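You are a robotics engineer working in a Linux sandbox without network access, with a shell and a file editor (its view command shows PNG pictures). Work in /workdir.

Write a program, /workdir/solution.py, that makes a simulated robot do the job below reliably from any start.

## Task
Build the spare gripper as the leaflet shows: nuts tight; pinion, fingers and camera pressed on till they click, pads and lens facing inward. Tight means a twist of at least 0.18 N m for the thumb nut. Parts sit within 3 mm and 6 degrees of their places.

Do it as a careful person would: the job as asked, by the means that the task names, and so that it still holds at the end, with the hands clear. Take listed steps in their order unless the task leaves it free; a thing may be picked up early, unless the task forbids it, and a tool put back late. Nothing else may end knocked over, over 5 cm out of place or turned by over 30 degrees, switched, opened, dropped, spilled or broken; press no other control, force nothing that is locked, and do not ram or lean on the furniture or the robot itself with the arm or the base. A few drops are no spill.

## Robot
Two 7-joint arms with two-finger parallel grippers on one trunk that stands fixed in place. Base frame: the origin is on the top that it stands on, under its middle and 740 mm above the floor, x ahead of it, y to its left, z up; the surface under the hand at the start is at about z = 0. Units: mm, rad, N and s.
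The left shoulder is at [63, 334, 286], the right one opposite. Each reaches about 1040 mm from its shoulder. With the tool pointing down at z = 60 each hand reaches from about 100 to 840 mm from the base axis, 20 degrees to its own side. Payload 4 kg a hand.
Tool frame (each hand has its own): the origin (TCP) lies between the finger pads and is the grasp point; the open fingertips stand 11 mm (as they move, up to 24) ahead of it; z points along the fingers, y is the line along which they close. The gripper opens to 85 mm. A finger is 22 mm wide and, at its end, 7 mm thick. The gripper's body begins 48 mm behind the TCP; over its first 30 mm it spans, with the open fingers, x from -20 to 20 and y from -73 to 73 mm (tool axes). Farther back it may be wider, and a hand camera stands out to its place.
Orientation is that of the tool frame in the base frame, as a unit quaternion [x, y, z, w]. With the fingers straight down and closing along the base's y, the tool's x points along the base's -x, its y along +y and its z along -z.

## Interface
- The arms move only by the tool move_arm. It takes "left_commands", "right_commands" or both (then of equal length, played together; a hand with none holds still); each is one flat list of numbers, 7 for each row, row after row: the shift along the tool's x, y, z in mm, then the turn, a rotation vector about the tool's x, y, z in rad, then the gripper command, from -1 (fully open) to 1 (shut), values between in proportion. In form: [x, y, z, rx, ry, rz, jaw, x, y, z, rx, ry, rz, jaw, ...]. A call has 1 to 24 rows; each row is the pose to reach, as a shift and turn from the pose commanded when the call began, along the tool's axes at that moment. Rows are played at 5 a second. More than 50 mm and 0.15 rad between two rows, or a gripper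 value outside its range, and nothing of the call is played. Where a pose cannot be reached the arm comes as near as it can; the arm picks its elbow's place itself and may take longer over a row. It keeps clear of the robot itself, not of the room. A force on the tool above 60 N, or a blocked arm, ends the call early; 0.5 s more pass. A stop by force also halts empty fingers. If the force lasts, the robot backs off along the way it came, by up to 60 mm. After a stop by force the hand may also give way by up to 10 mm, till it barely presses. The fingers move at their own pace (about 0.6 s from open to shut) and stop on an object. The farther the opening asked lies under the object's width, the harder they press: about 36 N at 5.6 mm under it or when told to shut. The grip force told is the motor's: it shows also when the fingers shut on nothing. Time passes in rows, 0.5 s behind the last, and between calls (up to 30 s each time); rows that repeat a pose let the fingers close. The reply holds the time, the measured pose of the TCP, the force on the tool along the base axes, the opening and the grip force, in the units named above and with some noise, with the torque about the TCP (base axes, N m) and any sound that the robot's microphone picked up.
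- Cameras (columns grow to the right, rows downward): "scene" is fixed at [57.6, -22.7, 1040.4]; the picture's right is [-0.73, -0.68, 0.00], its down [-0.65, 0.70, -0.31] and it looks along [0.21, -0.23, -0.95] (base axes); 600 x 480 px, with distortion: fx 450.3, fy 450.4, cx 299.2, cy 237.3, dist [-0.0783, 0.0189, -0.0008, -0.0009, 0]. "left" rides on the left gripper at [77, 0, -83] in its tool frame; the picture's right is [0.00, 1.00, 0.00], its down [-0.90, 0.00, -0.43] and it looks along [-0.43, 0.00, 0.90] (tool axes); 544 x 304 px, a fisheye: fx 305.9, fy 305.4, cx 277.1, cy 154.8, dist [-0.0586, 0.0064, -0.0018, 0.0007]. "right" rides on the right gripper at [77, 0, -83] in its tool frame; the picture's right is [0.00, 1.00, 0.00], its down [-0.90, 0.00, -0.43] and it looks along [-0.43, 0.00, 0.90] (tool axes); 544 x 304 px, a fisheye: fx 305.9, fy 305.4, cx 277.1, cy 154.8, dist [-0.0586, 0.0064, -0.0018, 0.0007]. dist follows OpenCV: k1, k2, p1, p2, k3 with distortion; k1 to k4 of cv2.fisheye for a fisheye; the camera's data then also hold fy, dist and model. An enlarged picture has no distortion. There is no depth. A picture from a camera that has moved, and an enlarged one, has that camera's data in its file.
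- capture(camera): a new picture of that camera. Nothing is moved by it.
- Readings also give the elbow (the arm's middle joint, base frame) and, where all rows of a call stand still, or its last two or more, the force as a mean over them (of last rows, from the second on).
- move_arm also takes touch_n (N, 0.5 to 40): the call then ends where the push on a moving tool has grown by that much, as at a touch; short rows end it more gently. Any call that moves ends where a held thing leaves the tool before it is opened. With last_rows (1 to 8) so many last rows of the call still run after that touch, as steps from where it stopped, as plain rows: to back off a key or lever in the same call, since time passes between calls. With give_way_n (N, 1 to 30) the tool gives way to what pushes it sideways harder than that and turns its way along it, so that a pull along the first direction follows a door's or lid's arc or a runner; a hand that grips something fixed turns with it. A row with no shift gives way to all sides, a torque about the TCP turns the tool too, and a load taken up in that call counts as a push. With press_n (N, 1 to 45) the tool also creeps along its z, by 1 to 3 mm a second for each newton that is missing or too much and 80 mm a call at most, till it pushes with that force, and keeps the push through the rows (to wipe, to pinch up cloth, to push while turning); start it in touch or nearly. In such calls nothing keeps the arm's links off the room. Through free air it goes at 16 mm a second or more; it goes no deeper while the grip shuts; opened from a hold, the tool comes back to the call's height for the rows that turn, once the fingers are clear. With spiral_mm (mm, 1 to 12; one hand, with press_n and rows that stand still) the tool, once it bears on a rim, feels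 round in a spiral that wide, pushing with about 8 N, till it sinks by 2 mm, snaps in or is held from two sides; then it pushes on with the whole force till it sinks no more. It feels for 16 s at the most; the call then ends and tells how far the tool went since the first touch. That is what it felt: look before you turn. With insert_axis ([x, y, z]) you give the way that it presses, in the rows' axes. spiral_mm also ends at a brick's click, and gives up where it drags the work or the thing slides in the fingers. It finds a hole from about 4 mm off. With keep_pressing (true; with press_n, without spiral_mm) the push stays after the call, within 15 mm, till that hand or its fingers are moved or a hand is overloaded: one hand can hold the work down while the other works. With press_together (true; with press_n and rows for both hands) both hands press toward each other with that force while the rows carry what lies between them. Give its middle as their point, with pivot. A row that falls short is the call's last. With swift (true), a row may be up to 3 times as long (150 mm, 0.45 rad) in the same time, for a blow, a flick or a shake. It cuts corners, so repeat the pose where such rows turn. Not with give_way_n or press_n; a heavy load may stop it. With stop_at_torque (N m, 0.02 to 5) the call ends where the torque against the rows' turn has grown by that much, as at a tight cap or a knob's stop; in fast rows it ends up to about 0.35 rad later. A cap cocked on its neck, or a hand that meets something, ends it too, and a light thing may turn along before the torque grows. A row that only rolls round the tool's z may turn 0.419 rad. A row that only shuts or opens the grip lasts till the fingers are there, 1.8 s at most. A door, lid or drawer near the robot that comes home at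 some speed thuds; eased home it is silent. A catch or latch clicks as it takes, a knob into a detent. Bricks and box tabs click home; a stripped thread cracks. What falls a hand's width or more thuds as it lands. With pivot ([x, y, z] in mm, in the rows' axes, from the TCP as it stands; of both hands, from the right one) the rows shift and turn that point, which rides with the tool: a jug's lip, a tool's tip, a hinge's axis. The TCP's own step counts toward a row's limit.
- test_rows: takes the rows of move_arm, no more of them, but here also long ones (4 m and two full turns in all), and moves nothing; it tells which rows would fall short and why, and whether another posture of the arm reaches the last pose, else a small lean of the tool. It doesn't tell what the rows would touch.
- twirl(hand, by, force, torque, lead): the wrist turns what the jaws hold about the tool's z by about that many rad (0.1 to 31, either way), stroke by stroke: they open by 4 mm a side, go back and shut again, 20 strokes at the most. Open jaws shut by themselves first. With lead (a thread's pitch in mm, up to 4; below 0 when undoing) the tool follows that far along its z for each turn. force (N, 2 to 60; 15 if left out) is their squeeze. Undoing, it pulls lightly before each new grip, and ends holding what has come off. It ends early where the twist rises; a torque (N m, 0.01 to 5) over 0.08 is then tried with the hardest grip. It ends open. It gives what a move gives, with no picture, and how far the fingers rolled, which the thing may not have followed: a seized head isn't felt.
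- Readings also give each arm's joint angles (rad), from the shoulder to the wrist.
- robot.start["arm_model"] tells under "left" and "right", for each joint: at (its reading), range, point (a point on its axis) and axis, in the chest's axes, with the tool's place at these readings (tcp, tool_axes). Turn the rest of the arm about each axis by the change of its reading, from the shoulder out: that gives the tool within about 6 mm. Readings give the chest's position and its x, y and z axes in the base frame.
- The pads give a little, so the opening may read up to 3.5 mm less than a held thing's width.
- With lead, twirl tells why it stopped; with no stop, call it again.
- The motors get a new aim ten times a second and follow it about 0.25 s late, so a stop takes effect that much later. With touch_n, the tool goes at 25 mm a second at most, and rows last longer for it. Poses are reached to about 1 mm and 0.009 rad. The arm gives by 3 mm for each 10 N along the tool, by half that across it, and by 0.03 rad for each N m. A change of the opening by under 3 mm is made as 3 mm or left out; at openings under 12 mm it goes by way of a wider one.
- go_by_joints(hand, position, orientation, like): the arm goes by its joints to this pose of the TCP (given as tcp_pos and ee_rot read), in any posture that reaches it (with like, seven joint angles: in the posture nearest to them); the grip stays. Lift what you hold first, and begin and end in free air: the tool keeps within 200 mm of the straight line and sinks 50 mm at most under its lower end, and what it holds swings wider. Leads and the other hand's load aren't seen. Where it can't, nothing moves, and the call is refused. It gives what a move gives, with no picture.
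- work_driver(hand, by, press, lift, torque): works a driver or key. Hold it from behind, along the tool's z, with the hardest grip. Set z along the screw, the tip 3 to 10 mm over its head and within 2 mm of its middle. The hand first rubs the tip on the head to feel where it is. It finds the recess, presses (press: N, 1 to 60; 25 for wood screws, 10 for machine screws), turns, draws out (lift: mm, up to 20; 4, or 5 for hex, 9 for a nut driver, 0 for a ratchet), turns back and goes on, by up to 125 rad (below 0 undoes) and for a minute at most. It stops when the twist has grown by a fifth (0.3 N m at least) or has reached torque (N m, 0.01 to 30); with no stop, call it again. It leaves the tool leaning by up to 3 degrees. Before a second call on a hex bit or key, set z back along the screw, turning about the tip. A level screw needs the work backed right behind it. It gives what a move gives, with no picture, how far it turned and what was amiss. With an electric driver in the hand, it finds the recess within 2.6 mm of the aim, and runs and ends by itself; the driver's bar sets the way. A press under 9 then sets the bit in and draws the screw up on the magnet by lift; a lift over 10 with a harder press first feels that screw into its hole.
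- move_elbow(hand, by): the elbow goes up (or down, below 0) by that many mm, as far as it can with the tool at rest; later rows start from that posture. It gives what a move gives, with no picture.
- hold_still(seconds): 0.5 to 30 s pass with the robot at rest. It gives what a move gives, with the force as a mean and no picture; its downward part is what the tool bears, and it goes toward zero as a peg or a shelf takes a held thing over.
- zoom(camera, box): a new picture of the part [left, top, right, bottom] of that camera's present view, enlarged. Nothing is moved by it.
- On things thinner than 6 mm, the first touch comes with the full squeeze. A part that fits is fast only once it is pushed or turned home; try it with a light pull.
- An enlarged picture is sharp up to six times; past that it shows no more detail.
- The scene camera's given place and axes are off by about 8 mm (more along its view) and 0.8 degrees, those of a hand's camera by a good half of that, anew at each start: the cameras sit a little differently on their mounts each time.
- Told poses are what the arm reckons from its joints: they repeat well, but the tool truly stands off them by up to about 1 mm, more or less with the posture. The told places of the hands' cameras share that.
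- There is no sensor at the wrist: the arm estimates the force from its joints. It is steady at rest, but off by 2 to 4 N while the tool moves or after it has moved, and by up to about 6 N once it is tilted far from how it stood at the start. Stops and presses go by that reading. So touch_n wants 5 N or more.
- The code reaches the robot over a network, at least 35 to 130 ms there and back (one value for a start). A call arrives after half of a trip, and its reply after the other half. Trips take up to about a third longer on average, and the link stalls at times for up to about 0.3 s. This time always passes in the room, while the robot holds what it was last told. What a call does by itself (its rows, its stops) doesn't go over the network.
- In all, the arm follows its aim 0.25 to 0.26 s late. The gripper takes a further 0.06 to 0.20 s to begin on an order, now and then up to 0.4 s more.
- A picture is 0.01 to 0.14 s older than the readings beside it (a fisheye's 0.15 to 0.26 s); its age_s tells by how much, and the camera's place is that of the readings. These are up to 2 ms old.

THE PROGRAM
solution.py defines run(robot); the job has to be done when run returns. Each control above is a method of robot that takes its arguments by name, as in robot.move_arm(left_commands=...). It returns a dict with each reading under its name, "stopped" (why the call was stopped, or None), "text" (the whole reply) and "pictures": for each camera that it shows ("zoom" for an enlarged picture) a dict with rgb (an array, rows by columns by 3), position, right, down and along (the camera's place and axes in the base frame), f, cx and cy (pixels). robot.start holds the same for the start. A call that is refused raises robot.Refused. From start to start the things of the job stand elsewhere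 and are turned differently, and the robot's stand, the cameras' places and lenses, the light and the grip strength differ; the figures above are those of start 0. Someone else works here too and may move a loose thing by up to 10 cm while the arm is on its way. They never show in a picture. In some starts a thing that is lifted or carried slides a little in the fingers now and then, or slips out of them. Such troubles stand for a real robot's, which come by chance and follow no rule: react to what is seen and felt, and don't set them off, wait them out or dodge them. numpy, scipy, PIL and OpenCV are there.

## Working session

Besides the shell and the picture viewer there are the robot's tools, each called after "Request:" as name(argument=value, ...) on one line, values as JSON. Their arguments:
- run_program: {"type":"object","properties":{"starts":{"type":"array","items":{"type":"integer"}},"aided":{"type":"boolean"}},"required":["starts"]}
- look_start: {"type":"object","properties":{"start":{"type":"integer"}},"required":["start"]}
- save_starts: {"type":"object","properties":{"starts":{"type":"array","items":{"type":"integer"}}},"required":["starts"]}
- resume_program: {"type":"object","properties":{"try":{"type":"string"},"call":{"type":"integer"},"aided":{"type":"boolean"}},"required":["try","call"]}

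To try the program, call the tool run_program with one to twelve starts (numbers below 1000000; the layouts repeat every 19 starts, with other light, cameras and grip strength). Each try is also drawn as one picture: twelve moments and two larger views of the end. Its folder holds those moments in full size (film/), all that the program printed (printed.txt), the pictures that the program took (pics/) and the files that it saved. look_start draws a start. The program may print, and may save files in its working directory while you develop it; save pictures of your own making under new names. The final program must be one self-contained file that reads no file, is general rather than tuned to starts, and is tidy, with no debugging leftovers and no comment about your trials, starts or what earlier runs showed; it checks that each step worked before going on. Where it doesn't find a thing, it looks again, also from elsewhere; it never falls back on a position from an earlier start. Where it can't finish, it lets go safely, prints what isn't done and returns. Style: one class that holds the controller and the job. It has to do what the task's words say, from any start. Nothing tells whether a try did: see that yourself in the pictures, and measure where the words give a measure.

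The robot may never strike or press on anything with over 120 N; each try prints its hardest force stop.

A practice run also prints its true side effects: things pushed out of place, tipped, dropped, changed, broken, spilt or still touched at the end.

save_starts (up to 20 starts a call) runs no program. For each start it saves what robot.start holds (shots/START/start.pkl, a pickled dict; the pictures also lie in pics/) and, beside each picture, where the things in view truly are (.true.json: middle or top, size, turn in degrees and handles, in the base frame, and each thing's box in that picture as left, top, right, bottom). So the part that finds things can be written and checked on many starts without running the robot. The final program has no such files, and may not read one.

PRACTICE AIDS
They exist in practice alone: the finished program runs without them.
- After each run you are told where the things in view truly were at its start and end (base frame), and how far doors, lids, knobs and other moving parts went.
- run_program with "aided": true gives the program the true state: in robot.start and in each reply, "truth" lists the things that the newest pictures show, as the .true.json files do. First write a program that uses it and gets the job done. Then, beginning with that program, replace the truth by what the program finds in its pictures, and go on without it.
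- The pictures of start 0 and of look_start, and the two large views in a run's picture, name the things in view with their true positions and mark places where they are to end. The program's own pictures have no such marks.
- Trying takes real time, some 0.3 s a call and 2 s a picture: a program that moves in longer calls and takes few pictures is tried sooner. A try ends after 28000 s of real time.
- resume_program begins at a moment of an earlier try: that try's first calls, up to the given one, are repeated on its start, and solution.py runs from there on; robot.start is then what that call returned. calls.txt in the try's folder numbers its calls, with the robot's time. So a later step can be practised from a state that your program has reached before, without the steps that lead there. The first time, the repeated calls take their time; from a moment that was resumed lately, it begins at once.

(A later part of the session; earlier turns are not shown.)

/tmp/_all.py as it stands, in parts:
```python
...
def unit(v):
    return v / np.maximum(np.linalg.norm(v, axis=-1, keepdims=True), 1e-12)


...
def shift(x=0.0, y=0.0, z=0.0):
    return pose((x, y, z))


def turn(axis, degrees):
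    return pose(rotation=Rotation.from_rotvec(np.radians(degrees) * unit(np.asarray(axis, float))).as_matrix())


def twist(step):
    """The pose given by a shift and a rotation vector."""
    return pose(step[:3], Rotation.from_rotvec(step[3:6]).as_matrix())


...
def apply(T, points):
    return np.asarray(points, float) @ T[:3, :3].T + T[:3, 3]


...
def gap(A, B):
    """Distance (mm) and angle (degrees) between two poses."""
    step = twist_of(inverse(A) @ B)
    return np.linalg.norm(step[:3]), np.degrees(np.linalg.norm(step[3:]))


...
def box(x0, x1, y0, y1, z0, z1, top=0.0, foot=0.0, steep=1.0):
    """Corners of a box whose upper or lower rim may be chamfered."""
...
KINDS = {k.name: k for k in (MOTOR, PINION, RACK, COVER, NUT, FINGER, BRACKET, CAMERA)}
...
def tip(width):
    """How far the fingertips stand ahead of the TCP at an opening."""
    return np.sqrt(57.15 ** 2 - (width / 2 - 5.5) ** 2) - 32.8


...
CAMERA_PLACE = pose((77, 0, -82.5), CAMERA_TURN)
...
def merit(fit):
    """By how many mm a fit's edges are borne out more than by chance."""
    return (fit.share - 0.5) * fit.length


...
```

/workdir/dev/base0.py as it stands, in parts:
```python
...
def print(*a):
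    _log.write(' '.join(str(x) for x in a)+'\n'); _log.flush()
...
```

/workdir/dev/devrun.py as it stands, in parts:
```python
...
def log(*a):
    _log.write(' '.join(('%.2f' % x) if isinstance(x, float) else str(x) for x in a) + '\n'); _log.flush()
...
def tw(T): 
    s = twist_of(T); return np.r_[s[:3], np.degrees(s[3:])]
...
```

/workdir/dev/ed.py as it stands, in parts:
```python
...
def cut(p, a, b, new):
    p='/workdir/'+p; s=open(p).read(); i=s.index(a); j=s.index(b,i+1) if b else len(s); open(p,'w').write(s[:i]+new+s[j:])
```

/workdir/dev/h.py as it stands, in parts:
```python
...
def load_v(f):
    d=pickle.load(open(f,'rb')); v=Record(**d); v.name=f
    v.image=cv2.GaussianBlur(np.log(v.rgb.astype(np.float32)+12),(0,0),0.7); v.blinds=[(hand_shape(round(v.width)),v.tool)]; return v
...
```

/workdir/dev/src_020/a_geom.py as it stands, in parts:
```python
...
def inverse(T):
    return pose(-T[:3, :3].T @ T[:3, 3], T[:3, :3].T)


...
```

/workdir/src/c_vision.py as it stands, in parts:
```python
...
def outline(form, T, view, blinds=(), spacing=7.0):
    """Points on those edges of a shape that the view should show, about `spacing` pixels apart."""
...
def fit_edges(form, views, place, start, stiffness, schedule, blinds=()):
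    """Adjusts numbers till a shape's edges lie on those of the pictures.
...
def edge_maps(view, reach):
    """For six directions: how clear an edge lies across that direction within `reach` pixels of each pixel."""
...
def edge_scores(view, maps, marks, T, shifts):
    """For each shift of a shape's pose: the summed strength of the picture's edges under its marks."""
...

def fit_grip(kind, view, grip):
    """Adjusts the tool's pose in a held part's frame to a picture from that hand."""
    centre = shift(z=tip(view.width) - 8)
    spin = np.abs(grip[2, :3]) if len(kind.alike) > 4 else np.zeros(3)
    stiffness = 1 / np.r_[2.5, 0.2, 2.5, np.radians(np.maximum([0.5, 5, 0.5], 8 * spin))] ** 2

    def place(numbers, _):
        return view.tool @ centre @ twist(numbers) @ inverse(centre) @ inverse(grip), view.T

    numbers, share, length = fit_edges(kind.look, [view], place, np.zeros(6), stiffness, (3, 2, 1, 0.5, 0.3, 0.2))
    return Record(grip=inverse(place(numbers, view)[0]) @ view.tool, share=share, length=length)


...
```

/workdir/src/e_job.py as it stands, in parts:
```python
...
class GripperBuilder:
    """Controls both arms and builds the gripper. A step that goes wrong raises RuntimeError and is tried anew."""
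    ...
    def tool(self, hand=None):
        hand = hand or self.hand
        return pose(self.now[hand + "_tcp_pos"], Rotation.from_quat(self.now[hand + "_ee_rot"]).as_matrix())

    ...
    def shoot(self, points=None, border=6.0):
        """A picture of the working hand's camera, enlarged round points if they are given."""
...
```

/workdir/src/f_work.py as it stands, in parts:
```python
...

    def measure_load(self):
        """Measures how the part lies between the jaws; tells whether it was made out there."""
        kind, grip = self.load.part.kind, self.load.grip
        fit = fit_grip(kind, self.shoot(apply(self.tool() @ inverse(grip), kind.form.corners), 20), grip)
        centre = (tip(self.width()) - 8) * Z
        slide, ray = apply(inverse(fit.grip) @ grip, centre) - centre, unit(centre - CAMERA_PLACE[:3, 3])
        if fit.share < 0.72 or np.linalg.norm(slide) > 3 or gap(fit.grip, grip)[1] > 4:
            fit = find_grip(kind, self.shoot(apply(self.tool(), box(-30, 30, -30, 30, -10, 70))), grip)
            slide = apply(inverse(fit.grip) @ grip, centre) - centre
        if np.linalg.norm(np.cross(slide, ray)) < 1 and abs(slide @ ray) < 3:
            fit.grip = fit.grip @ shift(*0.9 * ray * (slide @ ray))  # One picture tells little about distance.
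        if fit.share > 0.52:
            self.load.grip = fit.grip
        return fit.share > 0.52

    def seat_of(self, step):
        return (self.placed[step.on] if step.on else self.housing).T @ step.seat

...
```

View /tmp/m.png

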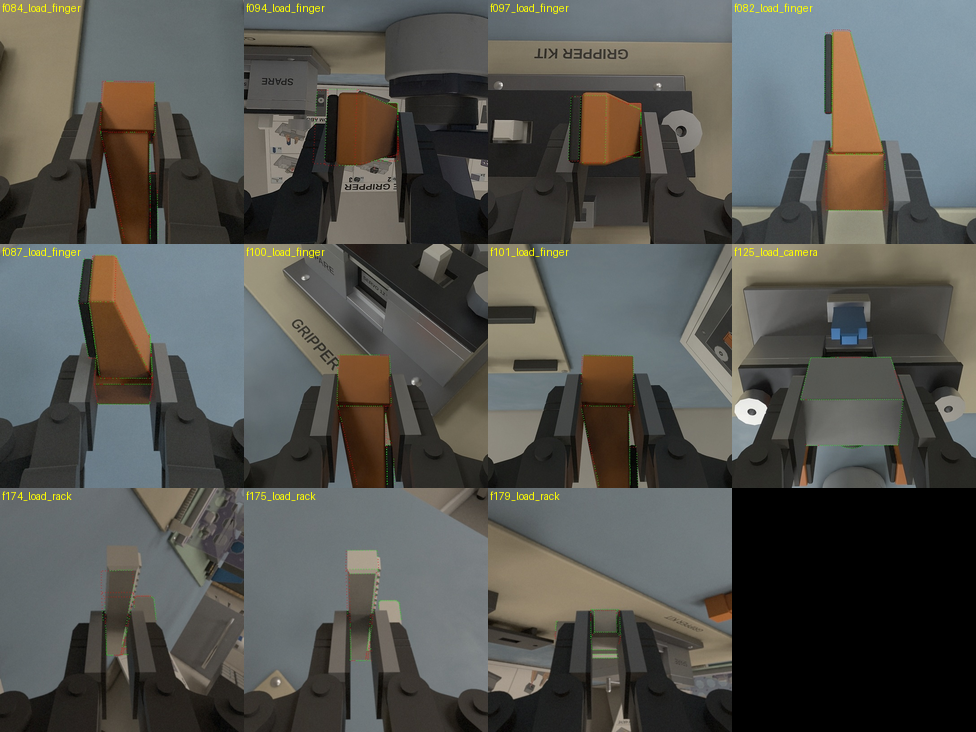

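```bash
cd /workdir && cat > /tmp/p10.py <<'EOF'
exec(open('/workdir/dev/ed.py').read())
cut('src/f_work.py', '    def measure_load(', '    def seat_of', '''    def measure_load(self):
        """Measures how the part lies between the jaws; tells whether it was made out there."""
        kind, grip = self.load.part.kind, self.load.grip
        points = np.r_[apply(inverse(grip), kind.form.corners), box(-15, 15, 0, 0, 10, 40)]
        view = self.shoot(apply(self.tool(), points), 20)
        fit = fit_grip(kind, view, grip, 0.3)
        if fit.share < 0.8:
            slid = find_grip(kind, view, grip)
            fit = slid if slid.share > fit.share + 0.12 and merit(slid) > merit(fit) + 5 else fit
        if fit.share > 0.5:
            self.load.grip = fit.grip
        return fit.share > 0.5

''')
cut('src/c_vision.py', 'def fit_grip(', None, '''def fit_grip(kind, view, grip, slack):
    """Adjusts the tool's pose in a held part's frame to a picture from that hand.

    The part may shift and swing between the pads by about `slack`. One picture tells little about its distance,
    so a shift along the line of sight is allowed for but not believed.
    """
    centre = shift(z=tip(view.width) - 8)
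    sight = unit(centre[:3, 3] - CAMERA_PLACE[:3, 3])
    spin = np.abs(grip[2, :3]) * 8 * (len(kind.alike) > 4)
    stiffness = 1 / np.r_[0.6 * slack, 0.2, slack, np.radians(np.maximum([0.5, 1.5 * slack, 0.5], spin)), 2 * slack] ** 2

    def held(numbers):
        return centre @ twist(numbers) @ inverse(centre) @ inverse(grip)

    numbers, share, length = fit_edges(kind.look, [view], lambda n, _: (view.tool @ shift(*n[6] * sight) @ held(n), view.T),
                                       np.zeros(7), stiffness, (2, 1, 0.6, 0.4, 0.4))
    return Record(grip=inverse(held(numbers)), share=share, length=length)


def find_grip(kind, view, grip):
    """The same for a part that may have slid or swung far between the jaws."""
    centre, edges, guesses = shift(z=tip(view.width) - 8), edge_maps(view, view.f[0] / 110), []
    shifts = np.mgrid[-7.5:8:1.5, 0:1, -7.5:8:1.5].reshape(3, -1).T
    for x, z, pitch in itertools.product((-15, 0, 15), (0, 15), range(-84, 85, 6)):
        held = shift(x, 0, z) @ centre @ turn(Y, pitch) @ inverse(centre) @ inverse(grip)
        marks = outline(kind.look, view.tool @ held, view, spacing=12)
        if len(marks.points) > 5:
            scores = edge_scores(view, edges, marks, view.tool @ held, shifts @ view.tool[:3, :3].T)
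            guesses.append((scores.max() - 0.5 * len(marks.points), inverse(shift(*shifts[scores.argmax()]) @ held)))
    starts = [guess for _, guess in sorted(guesses, key=lambda guess: -guess[0])[:8]]
    starts += [grip @ shift(*drop * unit(view.tool[2, :3] * [1, 0, 1])) for drop in (0, 2, 4, 7, 10, 14, 18)]
    fits = [fit_grip(kind, view, start, 1.2) for start in starts]
    return max(fits, key=lambda fit: merit(fit) - np.dot(gap(fit.grip, grip), (0.3, 0.2)))
''')
EOF
python /tmp/p10.py; cat > dev/t_grip.py <<'EOF'
exec(open('/workdir/dev/h.py').read())
import re
rng=np.random.default_rng(1); cases=[]
for f in sorted(glob.glob('/workdir/runs/025_*/log.txt')):
    L=[l.strip() for l in open(f) if l.startswith(('load','plan'))]
    for i,l in enumerate(L):
        if l.startswith('load') and L[i-1].startswith('plan'):
            cases.append((glob.glob(f[:-7]+'f%03d_load*.v'%int(l.split()[1]))[0],np.array([float(x) for x in re.search(r'\[(.*)\]',l)[1].split()])))
def measure(k,v,g):
    b=GripperBuilder.__new__(GripperBuilder); b.load=Record(part=Record(kind=k),grip=g); b.tool=lambda:v.tool; b.shoot=lambda *a:v
    return b.measure_load(), b.load.grip
R={}
for f,ch in cases[int(sys.argv[1])::2]:
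    v=load_v(f); k=KINDS[f.split('_')[-1][:-2]]; c=shift(z=tip(v.width)-8)
    g=inverse(v.fit)@v.tool@c@twist(np.r_[ch[:3],np.radians(ch[3:])])@inverse(c)
    D=lambda a,b_:tw(inverse(c)@inverse(a)@b_@c)[[0,2,4]]
    ok,g0=measure(k,v,g); d0=D(g0,g); sh=fit_grip(k,v,g,.3).share
    if not ok or np.abs(d0[:2]).max()>1.2 or abs(d0[2])>2: print('BASE',f[18:],ok,'%.2f'%sh,d0)
    r=[np.abs(d0)]
    for size in (2,5,12):
        down=-unit(v.tool[2,:3]*[1,0,1]); d=shift(*size*down)@c@turn(Y,rng.normal()*size*.8)@inverse(c)
        ok,g1=measure(k,v,g0@d); e=D(g1,g0); r.append(np.abs(e))
        if not ok or np.abs(e[:2]).max()>2.5 or abs(e[2])>5: print('  slide',size,f[18:],ok,e)
    R.setdefault(k.name,[]).append(np.concatenate(r))
for k,r in R.items(): print(k,len(r),np.sqrt(np.mean(np.square(r),0)).round(1))
EOF
export OMP_NUM_THREADS=1 OPENBLAS_NUM_THREADS=1; (python dev/t_grip.py 0 > /tmp/o1.txt 2>&1 & python dev/t_grip.py 1 > /tmp/o2.txt 2>&1; wait); cat /tmp/o1.txt /tmp/o2.txt
```

```text
  slide 12 start14/f020_load_motor.v True [ 2.21 -2.89 -0.12]
  slide 5 start14/f037_load_rack.v True [-2.02  2.68 -0.42]
BASE start14/f084_load_finger.v True 0.59 [-0.02 -0.01  6.01]
  slide 2 start14/f084_load_finger.v True [ 0.41 -0.45 -8.88]
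  slide 5 start14/f084_load_finger.v True [-0.17  0.4  -7.45]
  slide 12 start14/f084_load_finger.v True [-1.19  1.68 -7.98]
  slide 12 start14/f134_load_camera.v True [ 3.41 -4.29  0.25]
  slide 12 start17/f033_load_pinion.v True [ 2.86 -3.65 -0.01]
  slide 12 start17/f066_load_nut.v True [ -3.32 -11.58  -6.28]
BASE start17/f081_load_nut.v True 0.39 [-0.63  2.38  0.53]
  slide 5 start17/f081_load_nut.v True [-0.04  0.43  5.24]
  slide 5 start17/f095_load_finger.v True [ 3.81 -4.58 -0.09]
  slide 5 start17/f109_load_finger.v True [-2.67  3.41 -0.35]
BASE start17/f123_load_bracket.v True 0.71 [-1.51  1.09 -1.09]
  slide 12 start18/f038_load_pinion.v True [ 3.35 -4.22 -0.14]
  slide 12 start18/f071_load_nut.v True [ 3.1  -3.95 -0.09]
  slide 12 start43/f043_load_motor.v True [ 2.   -2.53 -0.09]
  slide 12 start43/f100_load_nut.v True [ 2.67 -3.4   0.01]
  slide 12 start48/f047_load_rack.v True [-2.17  2.68  0.83]
  slide 12 start48/f091_load_finger.v True [ 2.42 -3.91  0.63]
  slide 12 start48/f105_load_finger.v True [ 3.24 -4.1  -1.24]
  slide 12 start49/f024_load_motor.v True [ 2.14 -2.77 -0.42]
BASE start49/f179_load_rack.v True 0.45 [-1.5   1.27  5.04]
motor 6 [0.1 0.3 0.2 0.9 1.1 0.9 0.7 0.9 1.3 1.7 2.2 1.4]
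rack 7 [0.6 0.5 1.9 0.5 0.6 0.2 1.2 1.6 0.6 1.1 1.4 0.5]
cover 2 [0.2 0.5 0.1 0.3 0.6 0.1 0.2 0.1 0.1 0.5 0.3 0.1]
nut 6 [0.3 1.  0.3 0.6 0.8 0.3 0.5 0.7 2.1 2.3 5.3 2.6]
finger 11 [0.2 0.4 1.8 0.8 1.  2.7 1.8 2.2 2.4 1.5 2.1 2.7]
camera 2 [0.2 0.4 0.3 0.5 0.6 0.1 0.5 0.7 0.1 2.4 3.  0.2]
pinion 3 [0.3 0.6 0.2 0.4 0.6 0.3 0.7 0.8 0.1 2.5 3.2 0.1]
bracket 3 [0.9 0.6 0.8 0.4 0.6 0.3 1.2 1.5 0.3 1.6 2.  0.4]
  slide 12 start14/f028_load_pinion.v True [ 2.95 -3.74 -0.07]
  slide 12 start15/f023_load_motor.v True [ 3.3  -4.25 -0.08]
  slide 12 start17/f025_load_motor.v True [ 3.45 -4.41 -0.01]
  slide 12 start17/f072_load_nut.v True [ 2.89 -3.73 -0.3 ]
  slide 12 start17/f086_load_nut.v True [ 2.99 -3.83 -0.02]
  slide 12 start17/f131_load_camera.v True [ 2.89 -3.66  0.02]
  slide 12 start18/f030_load_motor.v True [ 3.1  -3.95 -0.22]
  slide 12 start18/f047_load_rack.v True [ 2.89 -3.66 -0.31]
  slide 12 start18/f080_load_nut.v True [ 3.1  -3.95 -0.01]
  slide 2 start18/f094_load_finger.v True [ 5.59 -8.59 -0.82]
  slide 5 start18/f094_load_finger.v True [ 3.49 -5.92 -0.95]
  slide 12 start18/f094_load_finger.v True [ 2.62 -5.57 -1.95]
  slide 12 start43/f087_load_nut.v True [ 3.11 -3.96 -0.05]
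  slide 5 start43/f109_load_finger.v True [ 3.1  -3.72  0.52]
  slide 12 start48/f020_load_motor.v True [ 2.63 -3.41 -0.11]
  slide 2 start48/f100_load_finger.v True [-4.1   5.73  1.51]
  slide 5 start48/f100_load_finger.v True [-3.15  4.65  3.96]
  slide 12 start48/f100_load_finger.v True [ 0.77 -0.71 12.74]
  slide 12 start48/f114_load_bracket.v True [ 2.   -2.72 -1.1 ]
  slide 12 start49/f019_load_motor.v True [ 2.44 -3.14 -0.24]
  slide 12 start49/f032_load_pinion.v True [ 2.89 -3.68 -0.  ]
BASE start49/f174_load_rack.v True 0.29 [-7.37  0.38  4.81]
  slide 2 start49/f174_load_rack.v False [-0.75 -1.86 -0.05]
  slide 12 start49/f174_load_rack.v False [ -5.79 -10.51   6.86]
pinion 3 [0.2 0.4 0.1 0.2 0.3 0.  0.3 0.4 0.1 2.5 3.1 0. ]
rack 6 [3.  0.2 2.  0.4 0.9 0.4 0.7 0.9 0.7 2.7 4.6 2.8]
nut 6 [0.1 0.3 0.2 0.5 0.7 0.2 1.1 1.5 0.2 2.6 3.3 0.2]
finger 11 [0.1 0.2 0.1 2.1 3.2 0.6 1.8 2.7 1.5 1.4 2.1 4.1]
bracket 2 [0.1 0.2 0.5 1.2 1.5 0.6 1.5 2.  0.7 1.5 2.  0.8]
motor 5 [0.1 0.2 0.2 0.3 0.4 0.3 0.7 0.9 0.2 3.  3.9 0.2]
cover 3 [0.  0.2 0.1 0.5 0.5 0.  0.5 0.7 0.1 0.6 0.7 0. ]
camera 3 [0.1 0.1 0.2 0.5 0.6 0.1 1.  1.3 0.1 1.7 2.1 0.1]
```

```bash
cd /workdir && wc -l src/*.py dev/*.py && cat src/f_work.py
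```

```text
   155 src/a_geom.py
   173 src/b_models.py
   235 src/c_vision.py
   225 src/cc_find.py
   102 src/d_arm.py
   480 src/e_job.py
   151 src/ef_look.py
   365 src/f_work.py
   111 dev/base0.py
     4 dev/build.py
   131 dev/devrun.py
    16 dev/e1.py
    20 dev/e2.py
    12 dev/e3.py
    18 dev/e4.py
    33 dev/e5.py
     4 dev/ed.py
    45 dev/h.py
    42 dev/m_dims.py
    16 dev/m_gather.py
    22 dev/m_housing.py
    17 dev/m_housing2.py
    28 dev/m_pads.py
    27 dev/m_pads2.py
    41 dev/m_parts.py
    18 dev/mont.py
     8 dev/t1.py
    15 dev/t2.py
    15 dev/t3.py
    16 dev/t4.py
    23 dev/t5.py
    13 dev/t6.py
     7 dev/t_bench.py
    19 dev/t_blob.py
    25 dev/t_grip.py
    19 dev/t_leaf.py
    28 dev/t_plan.py
    19 dev/t_rec.py
    66 dev/tools.py
     1 dev/x1.py
    23 dev/x2.py
     2 dev/x3.py
     6 dev/x4.py
    20 dev/x5.py
  2816 total
    # ------------------------------------------------------------ measuring

    def sight_housing(self, views):
        """Takes the housing, with all that is fitted to it, to be where these pictures show it."""
        fit = self.refine(self.housing, self.site, views, [1, 1, 0.7, 0.1, 0.1, 0.3], (3, 2, 1, 0.7, 0.5))
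        change = (fit.T if fit.share > 0.5 and gap(fit.T, self.site)[0] < 4 else self.site) @ inverse(self.housing.T)
        for thing in [self.housing, *self.placed.values()]:
            thing.T = change @ thing.T

    def measure_load(self):
        """Measures how the part lies between the jaws; tells whether it was made out there."""
        kind, grip = self.load.part.kind, self.load.grip
        points = np.r_[apply(inverse(grip), kind.form.corners), box(-15, 15, 0, 0, 10, 40)]
        view = self.shoot(apply(self.tool(), points), 20)
        fit = fit_grip(kind, view, grip, 0.3)
        if fit.share < 0.8:
            slid = find_grip(kind, view, grip)
            fit = slid if slid.share > fit.share + 0.12 and merit(slid) > merit(fit) + 5 else fit
        if fit.share > 0.5:
            self.load.grip = fit.grip
        return fit.share > 0.5

    def seat_of(self, step):
        return (self.placed[step.on] if step.on else self.housing).T @ step.seat

    def sight_base(self, step):
        """Measures the fitted part that a step builds on, if the camera sees enough of it."""
        base = self.placed[step.on]
        top = base.form.corners[base.form.corners[:, 2] > base.form.high[2] - 12]
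        tilt = 1.5 if base.kind is BRACKET else 0.02
        fit = self.refine(base, base.T, [self.shoot(apply(base.T, top), 25)], [1, 1, 0.02, tilt, tilt, 0.5], (2, 1, 0.5, 0.3))
        if fit.share > 0.55:
            base.T = fit.T

    # ------------------------------------------------------------ taking and putting

    def take(self, part, plan):
        """Grips a part and lifts it."""
        way, name = plan.take, part.kind.name
        self.hover(way)
        self.set_jaws(plan.grip.width + TAKE_SPREAD)
        self.glide([way.near] * 2)
        view = self.shoot(apply(part.T, part.form.corners), 20)
        fit = self.refine(part, part.T, [view], [1, 1, 0.15, 0.3, 0.3, 1], (3, 1.5, 0.8, 0.5, 0.3))
        if fit.share < 0.5:
            self.failed.pop()
            self.forget(part)
            raise RuntimeError(f"the {name} is not where it was")
        part.T = fit.T @ way.same
        goal = part.T @ plan.grip.T
        near, over = goal @ inverse(way.T) @ np.array([way.near, way.over])
        if not (self.glide(near) and self.glide([over, goal], 5, touch_n=10)):
            raise RuntimeError(f"the hand met something on its way down to the {name}")
        off = twist_of(inverse(goal) @ self.tool())[:3]
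        self.set_jaws(0)
        if not -4 < self.width() - plan.grip.width < 2:
            raise RuntimeError(f"the jaws did not close on the {name} as planned")
        self.load = Record(part=part, grip=plan.grip.T @ shift(off[0], 0, off[2]), width=self.width())
        if not (self.glide(over, 5, touch_n=18) and self.glide(way.hover, 12) and self.holding()):
            raise RuntimeError(f"the {name} did not come up with the hand")
        if not self.measure_load():
            raise RuntimeError(f"the {name} lies askew in the jaws")
        self.failed.pop()

    def holding(self):
        return self.load is not None and abs(self.width() - self.load.width) < 2.5

    def let_go(self):
        self.load.part.T = self.tool() @ inverse(self.load.grip)
        width, self.load = self.width(), None
        self.set_jaws(width + 1 + SPREAD)

    def line_up(self, target):
        """The tool's pose that sets the part in the jaws on a target; None if it has slid too far for that."""
        if not self.measure_load():
            return None
        part = self.load.part
        held = self.tool() @ inverse(self.load.grip)
        target = nearest_alike(part.kind, target, held)
        if len(part.kind.alike) > 4:
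            target = target @ turn(Z, heading(inverse(target) @ held))
        goal = target @ self.load.grip
        room = min(self.hand_room(goal, self.load.width + spread, self.things() + self.floors) for spread in (0, SPREAD))
        return goal if room > -1 and gap(goal, self.tool())[1] < 30 and self.reachable(self.line(goal, 25)) else None

    def height_over(self, goal):
        return self.tool()[2, 3] - goal[2, 3]

    def press(self, force, seconds, **options):
        """Pushes straight down."""
        self.play([self.aim[self.hand]] * round(5 * seconds), press_n=force,
                  insert_axis=(-self.aim[self.hand][2, :3]).tolist(), **options)

    def lower(self, goal, entry):
        """Lowers the tool with care to a little under a pose, or till it touches."""
        if not self.glide(shift(z=entry + 4) @ goal, 15):
            raise RuntimeError("the hand met something on its way down")
        self.glide(shift(z=-2.5) @ goal, 4, touch_n=6)

    def set_down(self, way, target):
        """Lowers the part in the jaws till it touches the bench, and leaves it there."""
        self.hover(way)
        self.settle()
        goal = self.line_up(target)
        goal, entry = (way.T, 25) if goal is None else (goal, 4)
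        self.lower(goal, entry)
        if self.height_over(goal) > entry or not self.holding():
            raise RuntimeError("the spot for setting down is not free")
        self.let_go()
        self.glide([shift(*LIFT * upward(goal)) @ self.aim[self.hand], way.hover])
        self.failed.pop()

    def insert(self, step, way):
        """Guides the part in the jaws into its seat, feeling for the opening if need be, and lets go."""
        self.hover(way)
        allowed = 3.0 if step.button or step.thread else 2.0
        for _ in range(3):
            self.settle()
            self.sight_housing([self.shoot()])
            if step.on:
                self.sight_base(step)
            goal = self.line_up(shift(z=step.thread) @ self.seat_of(step))
            if goal is None:
                raise RuntimeError(f"the {step.kind.name} has slid too far in the jaws")
            self.lower(goal, step.entry)
            for options in ({}, {"spiral_mm": 2.5}):
                if self.height_over(goal) > allowed and self.holding():
                    self.press(8, 1.6, **options)
            if not self.holding():
                raise RuntimeError(f"the {step.kind.name} slipped out of the jaws")
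            if self.height_over(goal) <= allowed:
                self.let_go()
                self.glide([shift(*LIFT * upward(goal)) @ self.aim[self.hand], way.hover])
                self.failed.pop()
                return
            self.glide(shift(z=step.entry + 4) @ goal, 10)
            self.glide(way.hover)
        raise RuntimeError(f"the {step.kind.name} does not go in")

    def push(self, part, step):
        """Presses on a part with the shut fingertips, harder each time, till it clicks."""
        part.T = nearest_alike(part.kind, part.T, self.seat_of(step))
        top, things, found = apply(part.T, step.button or part.kind.top), self.things(), []
        top[2] += max(self.seat_of(step)[2, 3] - part.T[2, 3], 0)
        for pitch in (0, 10, 20, 30, 40):
            for hand, yaw, side in itertools.product(HANDS, range(0, 360, 30), (1, -1) if pitch else (0,)):
                T = shift(*top + 3 * Z) @ turn(Z, yaw) @ OVER @ turn(Y, side * pitch) @ shift(8 * side, 0, -tip(0))
                way = self.access(hand, T, 0, 0, things)
                if way:
                    found.append((pitch / 10 + (way.costs + self.effort(hand, way.q)).min(), way))
            if found and min(cost for cost, _ in found) < pitch / 10 + 2.5:
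                break
        if not found:
            raise RuntimeError(f"no way to press on the {part.kind.name}")
        way = min(found, key=lambda pair: pair[0])[1]
        self.hover(way)
        self.set_jaws(0)
        self.lower(shift(z=-5) @ way.T, 5)
        for force in (22, 32, 44) if step.button else (12,):
            self.press(force, 1.2)
            if self.clicked:
                break
        self.glide(way.hover)
        self.set_jaws(OPEN)
        self.failed.pop()

    # ------------------------------------------------------------ nuts

    def plan_strokes(self, nut, seat):
        """The way down to a nut from which the hand can turn it farthest, and that turn to either side."""
        things, best = self.things(nut), Record(cost=np.inf)
        for pitch, side, hand in itertools.product((0, 12, 18, 24, 30, 36), (1, -1), HANDS):
            if pitch / 12 > best.cost or side < 0 == pitch:
                continue
            depth = 6.5 - 7 * np.sin(np.radians(pitch))
            grip = shift(z=9) @ OVER @ turn(Y, side * pitch) @ shift(z=depth - tip(25))
            poses = [seat @ turn(Z, yaw) @ grip for yaw in range(0, 360, 15)]
            rings = [postures(self.arms[hand], T) for T in poses]
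            rings = [q[self.room(hand, q, things, whole=False) > 15]
                     if len(q) and self.hand_room(T, 25 + SPREAD, things) > 0.5 else q[:0] for q, T in zip(rings, poses)]
            for k, T in enumerate(poses):
                way = len(rings[k]) and self.access(hand, T, 25, SPREAD, things)
                if way:
                    start = way.q[way.costs.argmin()]
                    way.q, way.costs = way.q[[way.costs.argmin()]], np.array([way.cost])
                    sweep = 15 * min(chain(start, [rings[(k + s * n) % 24] for n in range(7)]) - 1 for s in (1, -1))
                    cost = pitch / 12 + 150 / max(sweep, 1e-3) + way.cost / 2 + 0.7 * (hand != self.hand)
                    if sweep >= 15 and cost < best.cost:
                        best = Record(cost=cost, way=way, sweep=min(sweep, 85))
        if best.cost == np.inf:
            raise RuntimeError("no room to turn the nut")
        return best.way, best.sweep

    def tighten(self, nut, step):
        """Runs a nut down its stud stroke by stroke, till it keeps standing against the hardest grip."""
        way, sweep = self.plan_strokes(nut, self.seat_of(step))
        before = self.housing.T
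        self.hover(way)
        self.set_jaws(25 + SPREAD)
        self.sight_housing([self.shoot()])
        middle = shift(z=0.8) @ self.housing.T @ inverse(before) @ way.T
        axis = shift(*self.seat_of(step)[:3, 3])

        def arc(first, last):
            angles = np.linspace(first, last, 2 + int(abs(last - first) / 8))[1:]
            return [axis @ shift(z=a / 200) @ turn(Z, a) @ inverse(axis) @ middle for a in angles]

        if not (self.glide(shift(z=24) @ middle) and self.glide(middle, 5, touch_n=10)):
            raise RuntimeError("the hand met something on its way down to the nut")
        while not (self.reachable(arc(0, sweep)) and self.reachable(arc(0, -sweep))):
            sweep -= 15
            if sweep < 15:
                raise RuntimeError("the arm cannot turn the nut")
        at, turned, stood = 0.0, 0.0, 0
        while stood < 3:
            if turned > 360 * (step.thread + 6):
                raise RuntimeError("the nut turns without getting tight")
            self.play(arc(at, sweep))
            self.set_jaws(0)
            if abs(self.width() - 25.5) > 2.5:
                raise RuntimeError("the nut is not between the jaws")
            at, widths = sweep, []
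            for end in (20 - sweep, 10 - sweep, -sweep):
                stopped = not self.play(arc(at, end), stop_at_torque=TIGHT_TORQUE) and self.now["stopped"]
                at = heading(self.tool() @ inverse(middle))
                widths.append(self.width())
                if stopped:
                    break
            stood = stood + 1 if stopped or np.ptp(widths) > 0.55 else max(stood - 1, 0)
            turned += sweep - at
            self.set_jaws(25 + SPREAD)
        self.play(arc(at, 0))
        self.glide(way.hover)
        self.failed.pop()

    # ------------------------------------------------------------ the job

    def check(self, part, step):
        """Measures a part against its seat from two sides: how far its middle is off, or None if it isn't there."""
        self.set_jaws(OPEN)
        views, points = [], apply(self.seat_of(step), part.form.corners[part.form.corners[:, 2] > part.form.high[2] - 20])
        for _ in range(2):
            self.go_look(points, 250, views, (part,))
            self.settle()
            views.append(self.shoot(np.r_[points, apply(self.housing.T, HOUSING.corners)]))
        self.sight_housing(views)
        seat = nearest_alike(part.kind, self.seat_of(step), part.T)
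        spins = (0, 1 / 3, 2 / 3) if len(part.kind.alike) > 4 else (0,)
        fit = max((self.refine(part, shift(z=height) @ seat @ turn(Z, spin * part.kind.period), views, [2, 2, 3, 2, 2, 4],
                               (3, 2, 1, 0.7, 0.5)) for height, spin in itertools.product((0, 3, 6), spins)), key=merit)
        if fit.share < 0.5:
            return None
        part.T = nearest_alike(part.kind, fit.T, self.seat_of(step))
        return apply(inverse(self.seat_of(step)) @ part.T, part.form.middle) - part.form.middle

    def fit_part(self, step):
        """Takes a part of the step's kind to its seat."""
        for _ in range(5):
            part = self.locate(step.kind)
            part.tries += 1
            plan = self.plan(part, shift(z=step.thread) @ self.seat_of(step))
            if not plan:
                for other in [*self.parts, part]:
                    if gap(other.T, part.T)[0] < 150 and not among(other, self.placed.values()):
                        self.forget(other)
                raise RuntimeError(f"no way to grip the {step.kind.name}")
            self.take(part, plan)
            if gap(plan.target, self.seat_of(step))[0] < 15:
                self.clicked = False
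                self.insert(step, plan.put)
                return part
            part.regrips += 1
            self.set_down(plan.put, plan.target)
            part.tries -= 1.01
        raise RuntimeError(f"the {step.kind.name} cannot be gripped the right way")

    def do(self, step):
        """Carries out a step of the leaflet, or goes on with it if its part already stands over its seat."""
        off = self.check(self.begun, step) if self.begun else None
        if off is None or np.linalg.norm(off[:2]) > 2.5:
            self.begun = None
            self.begun, off = self.fit_part(step), np.zeros(3)
        part = self.begun
        if step.thread:
            self.tighten(part, step)
        elif step.button and not self.clicked or off[2] > LOOSE:
            self.push(part, step)
        off = self.check(part, step)
        if off is None or np.linalg.norm(off[:2]) > 2.5 or abs(off[2]) > LOOSE:
            self.misfits += 1
            if self.misfits % 2 == 0 and not (self.clicked or step.thread):
                self.begun = None
            raise RuntimeError(f"the {step.name} does not sit in its place")
        seat = self.seat_of(step)
        part.T = seat @ shift(*off[:2]) @ turn(Z, heading(inverse(seat) @ part.T))
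        self.placed[step.name], self.begun, self.misfits = part, None, 0

    def back_off(self):
        """After a mishap: lifts the hand clear, and sets down what it still holds."""
        self.settle()
        self.aim[self.hand] = self.tool()
        if self.load and not self.holding():
            self.forget(self.load.part)
            self.load, self.lost_at = None, self.tool()[:3, 3] * [1, 1, 0]
        if not self.load:
            self.set_jaws(max(self.width() + SPREAD, 25))
        if self.way and self.height_over(self.way.hover) < -10:
            self.glide([shift(*LIFT * upward(self.tool())) @ self.tool(), self.way.hover], 10)
        for _ in range(4):
            if self.room(self.hand, self.joints()[None], self.things(), self.load)[0] < MARGIN:
                self.glide(shift(*25 * upward(self.tool())) @ self.aim[self.hand], 10)
        if self.load:
            self.put_aside()

    def put_aside(self):
        """Sets the part in the jaws down on a free spot: so that it rests, or else as it hangs from the hand."""
        part, grip = self.load.part, Record(T=self.load.grip, width=self.load.width)
        hanging, spots = OVER @ inverse(grip.T), self.free_spots(part)
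        hanging = shift(z=max(-apply(hanging, part.form.corners)[:, 2].min(), tip(grip.width) + 1)) @ hanging
        for rest in [shift(z=drop) @ rest for rest in rests(part.kind.name) for drop in (0, 2)] + [hanging]:
            found = [(way.total + self.effort(self.hand, way.q).min(), way, T) for T in self.places(part, spots, rest)
                     for way in self.ways(self.hand, part, grip, T, False, TAKE_WEIGHT)]
            if found:
                return self.set_down(*min(found, key=lambda choice: choice[0])[1:])
        raise RuntimeError(f"no place to set the {part.kind.name} down")

    def get_ready(self):
        """Measures both cameras, and finds the kit and its parts."""
        if not self.rest:
            for hand in HANDS:
                self.calibrate(hand)
        if not self.parts:
            self.find_kit()
        self.lost_at = self.site[:3, 3]
        self.survey(KINDS.values(), self.lost_at)

    def withdraw(self):
        for hand, q in self.rest.items():
            self.travel(hand, q)

    def attempt(self, name, action, *arguments):
        """Runs an action, anew after each mishap; tells whether it worked."""
        self.failed, self.shunned = [], []
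        for _ in range(ATTEMPTS):
            try:
                if self.troubled:
                    self.back_off()
                self.troubled = True
                action(*arguments)
                self.troubled = False
                return True
            except RuntimeError as trouble:
                self.report(f"{name}: {trouble}")
        return False

    def build(self):
        """Does the whole job, and takes the hands clear."""
        if self.attempt("getting ready", self.get_ready):
            all(self.attempt(step.name, self.do, step) for step in STEPS)
        self.attempt("clearing the hands", self.withdraw)
        left = [step.name for step in STEPS if step.name not in self.placed]
        self.report("Not done: " + ", ".join(left) if left else "The gripper is built.")

    def report(self, text):
        print(text)
```

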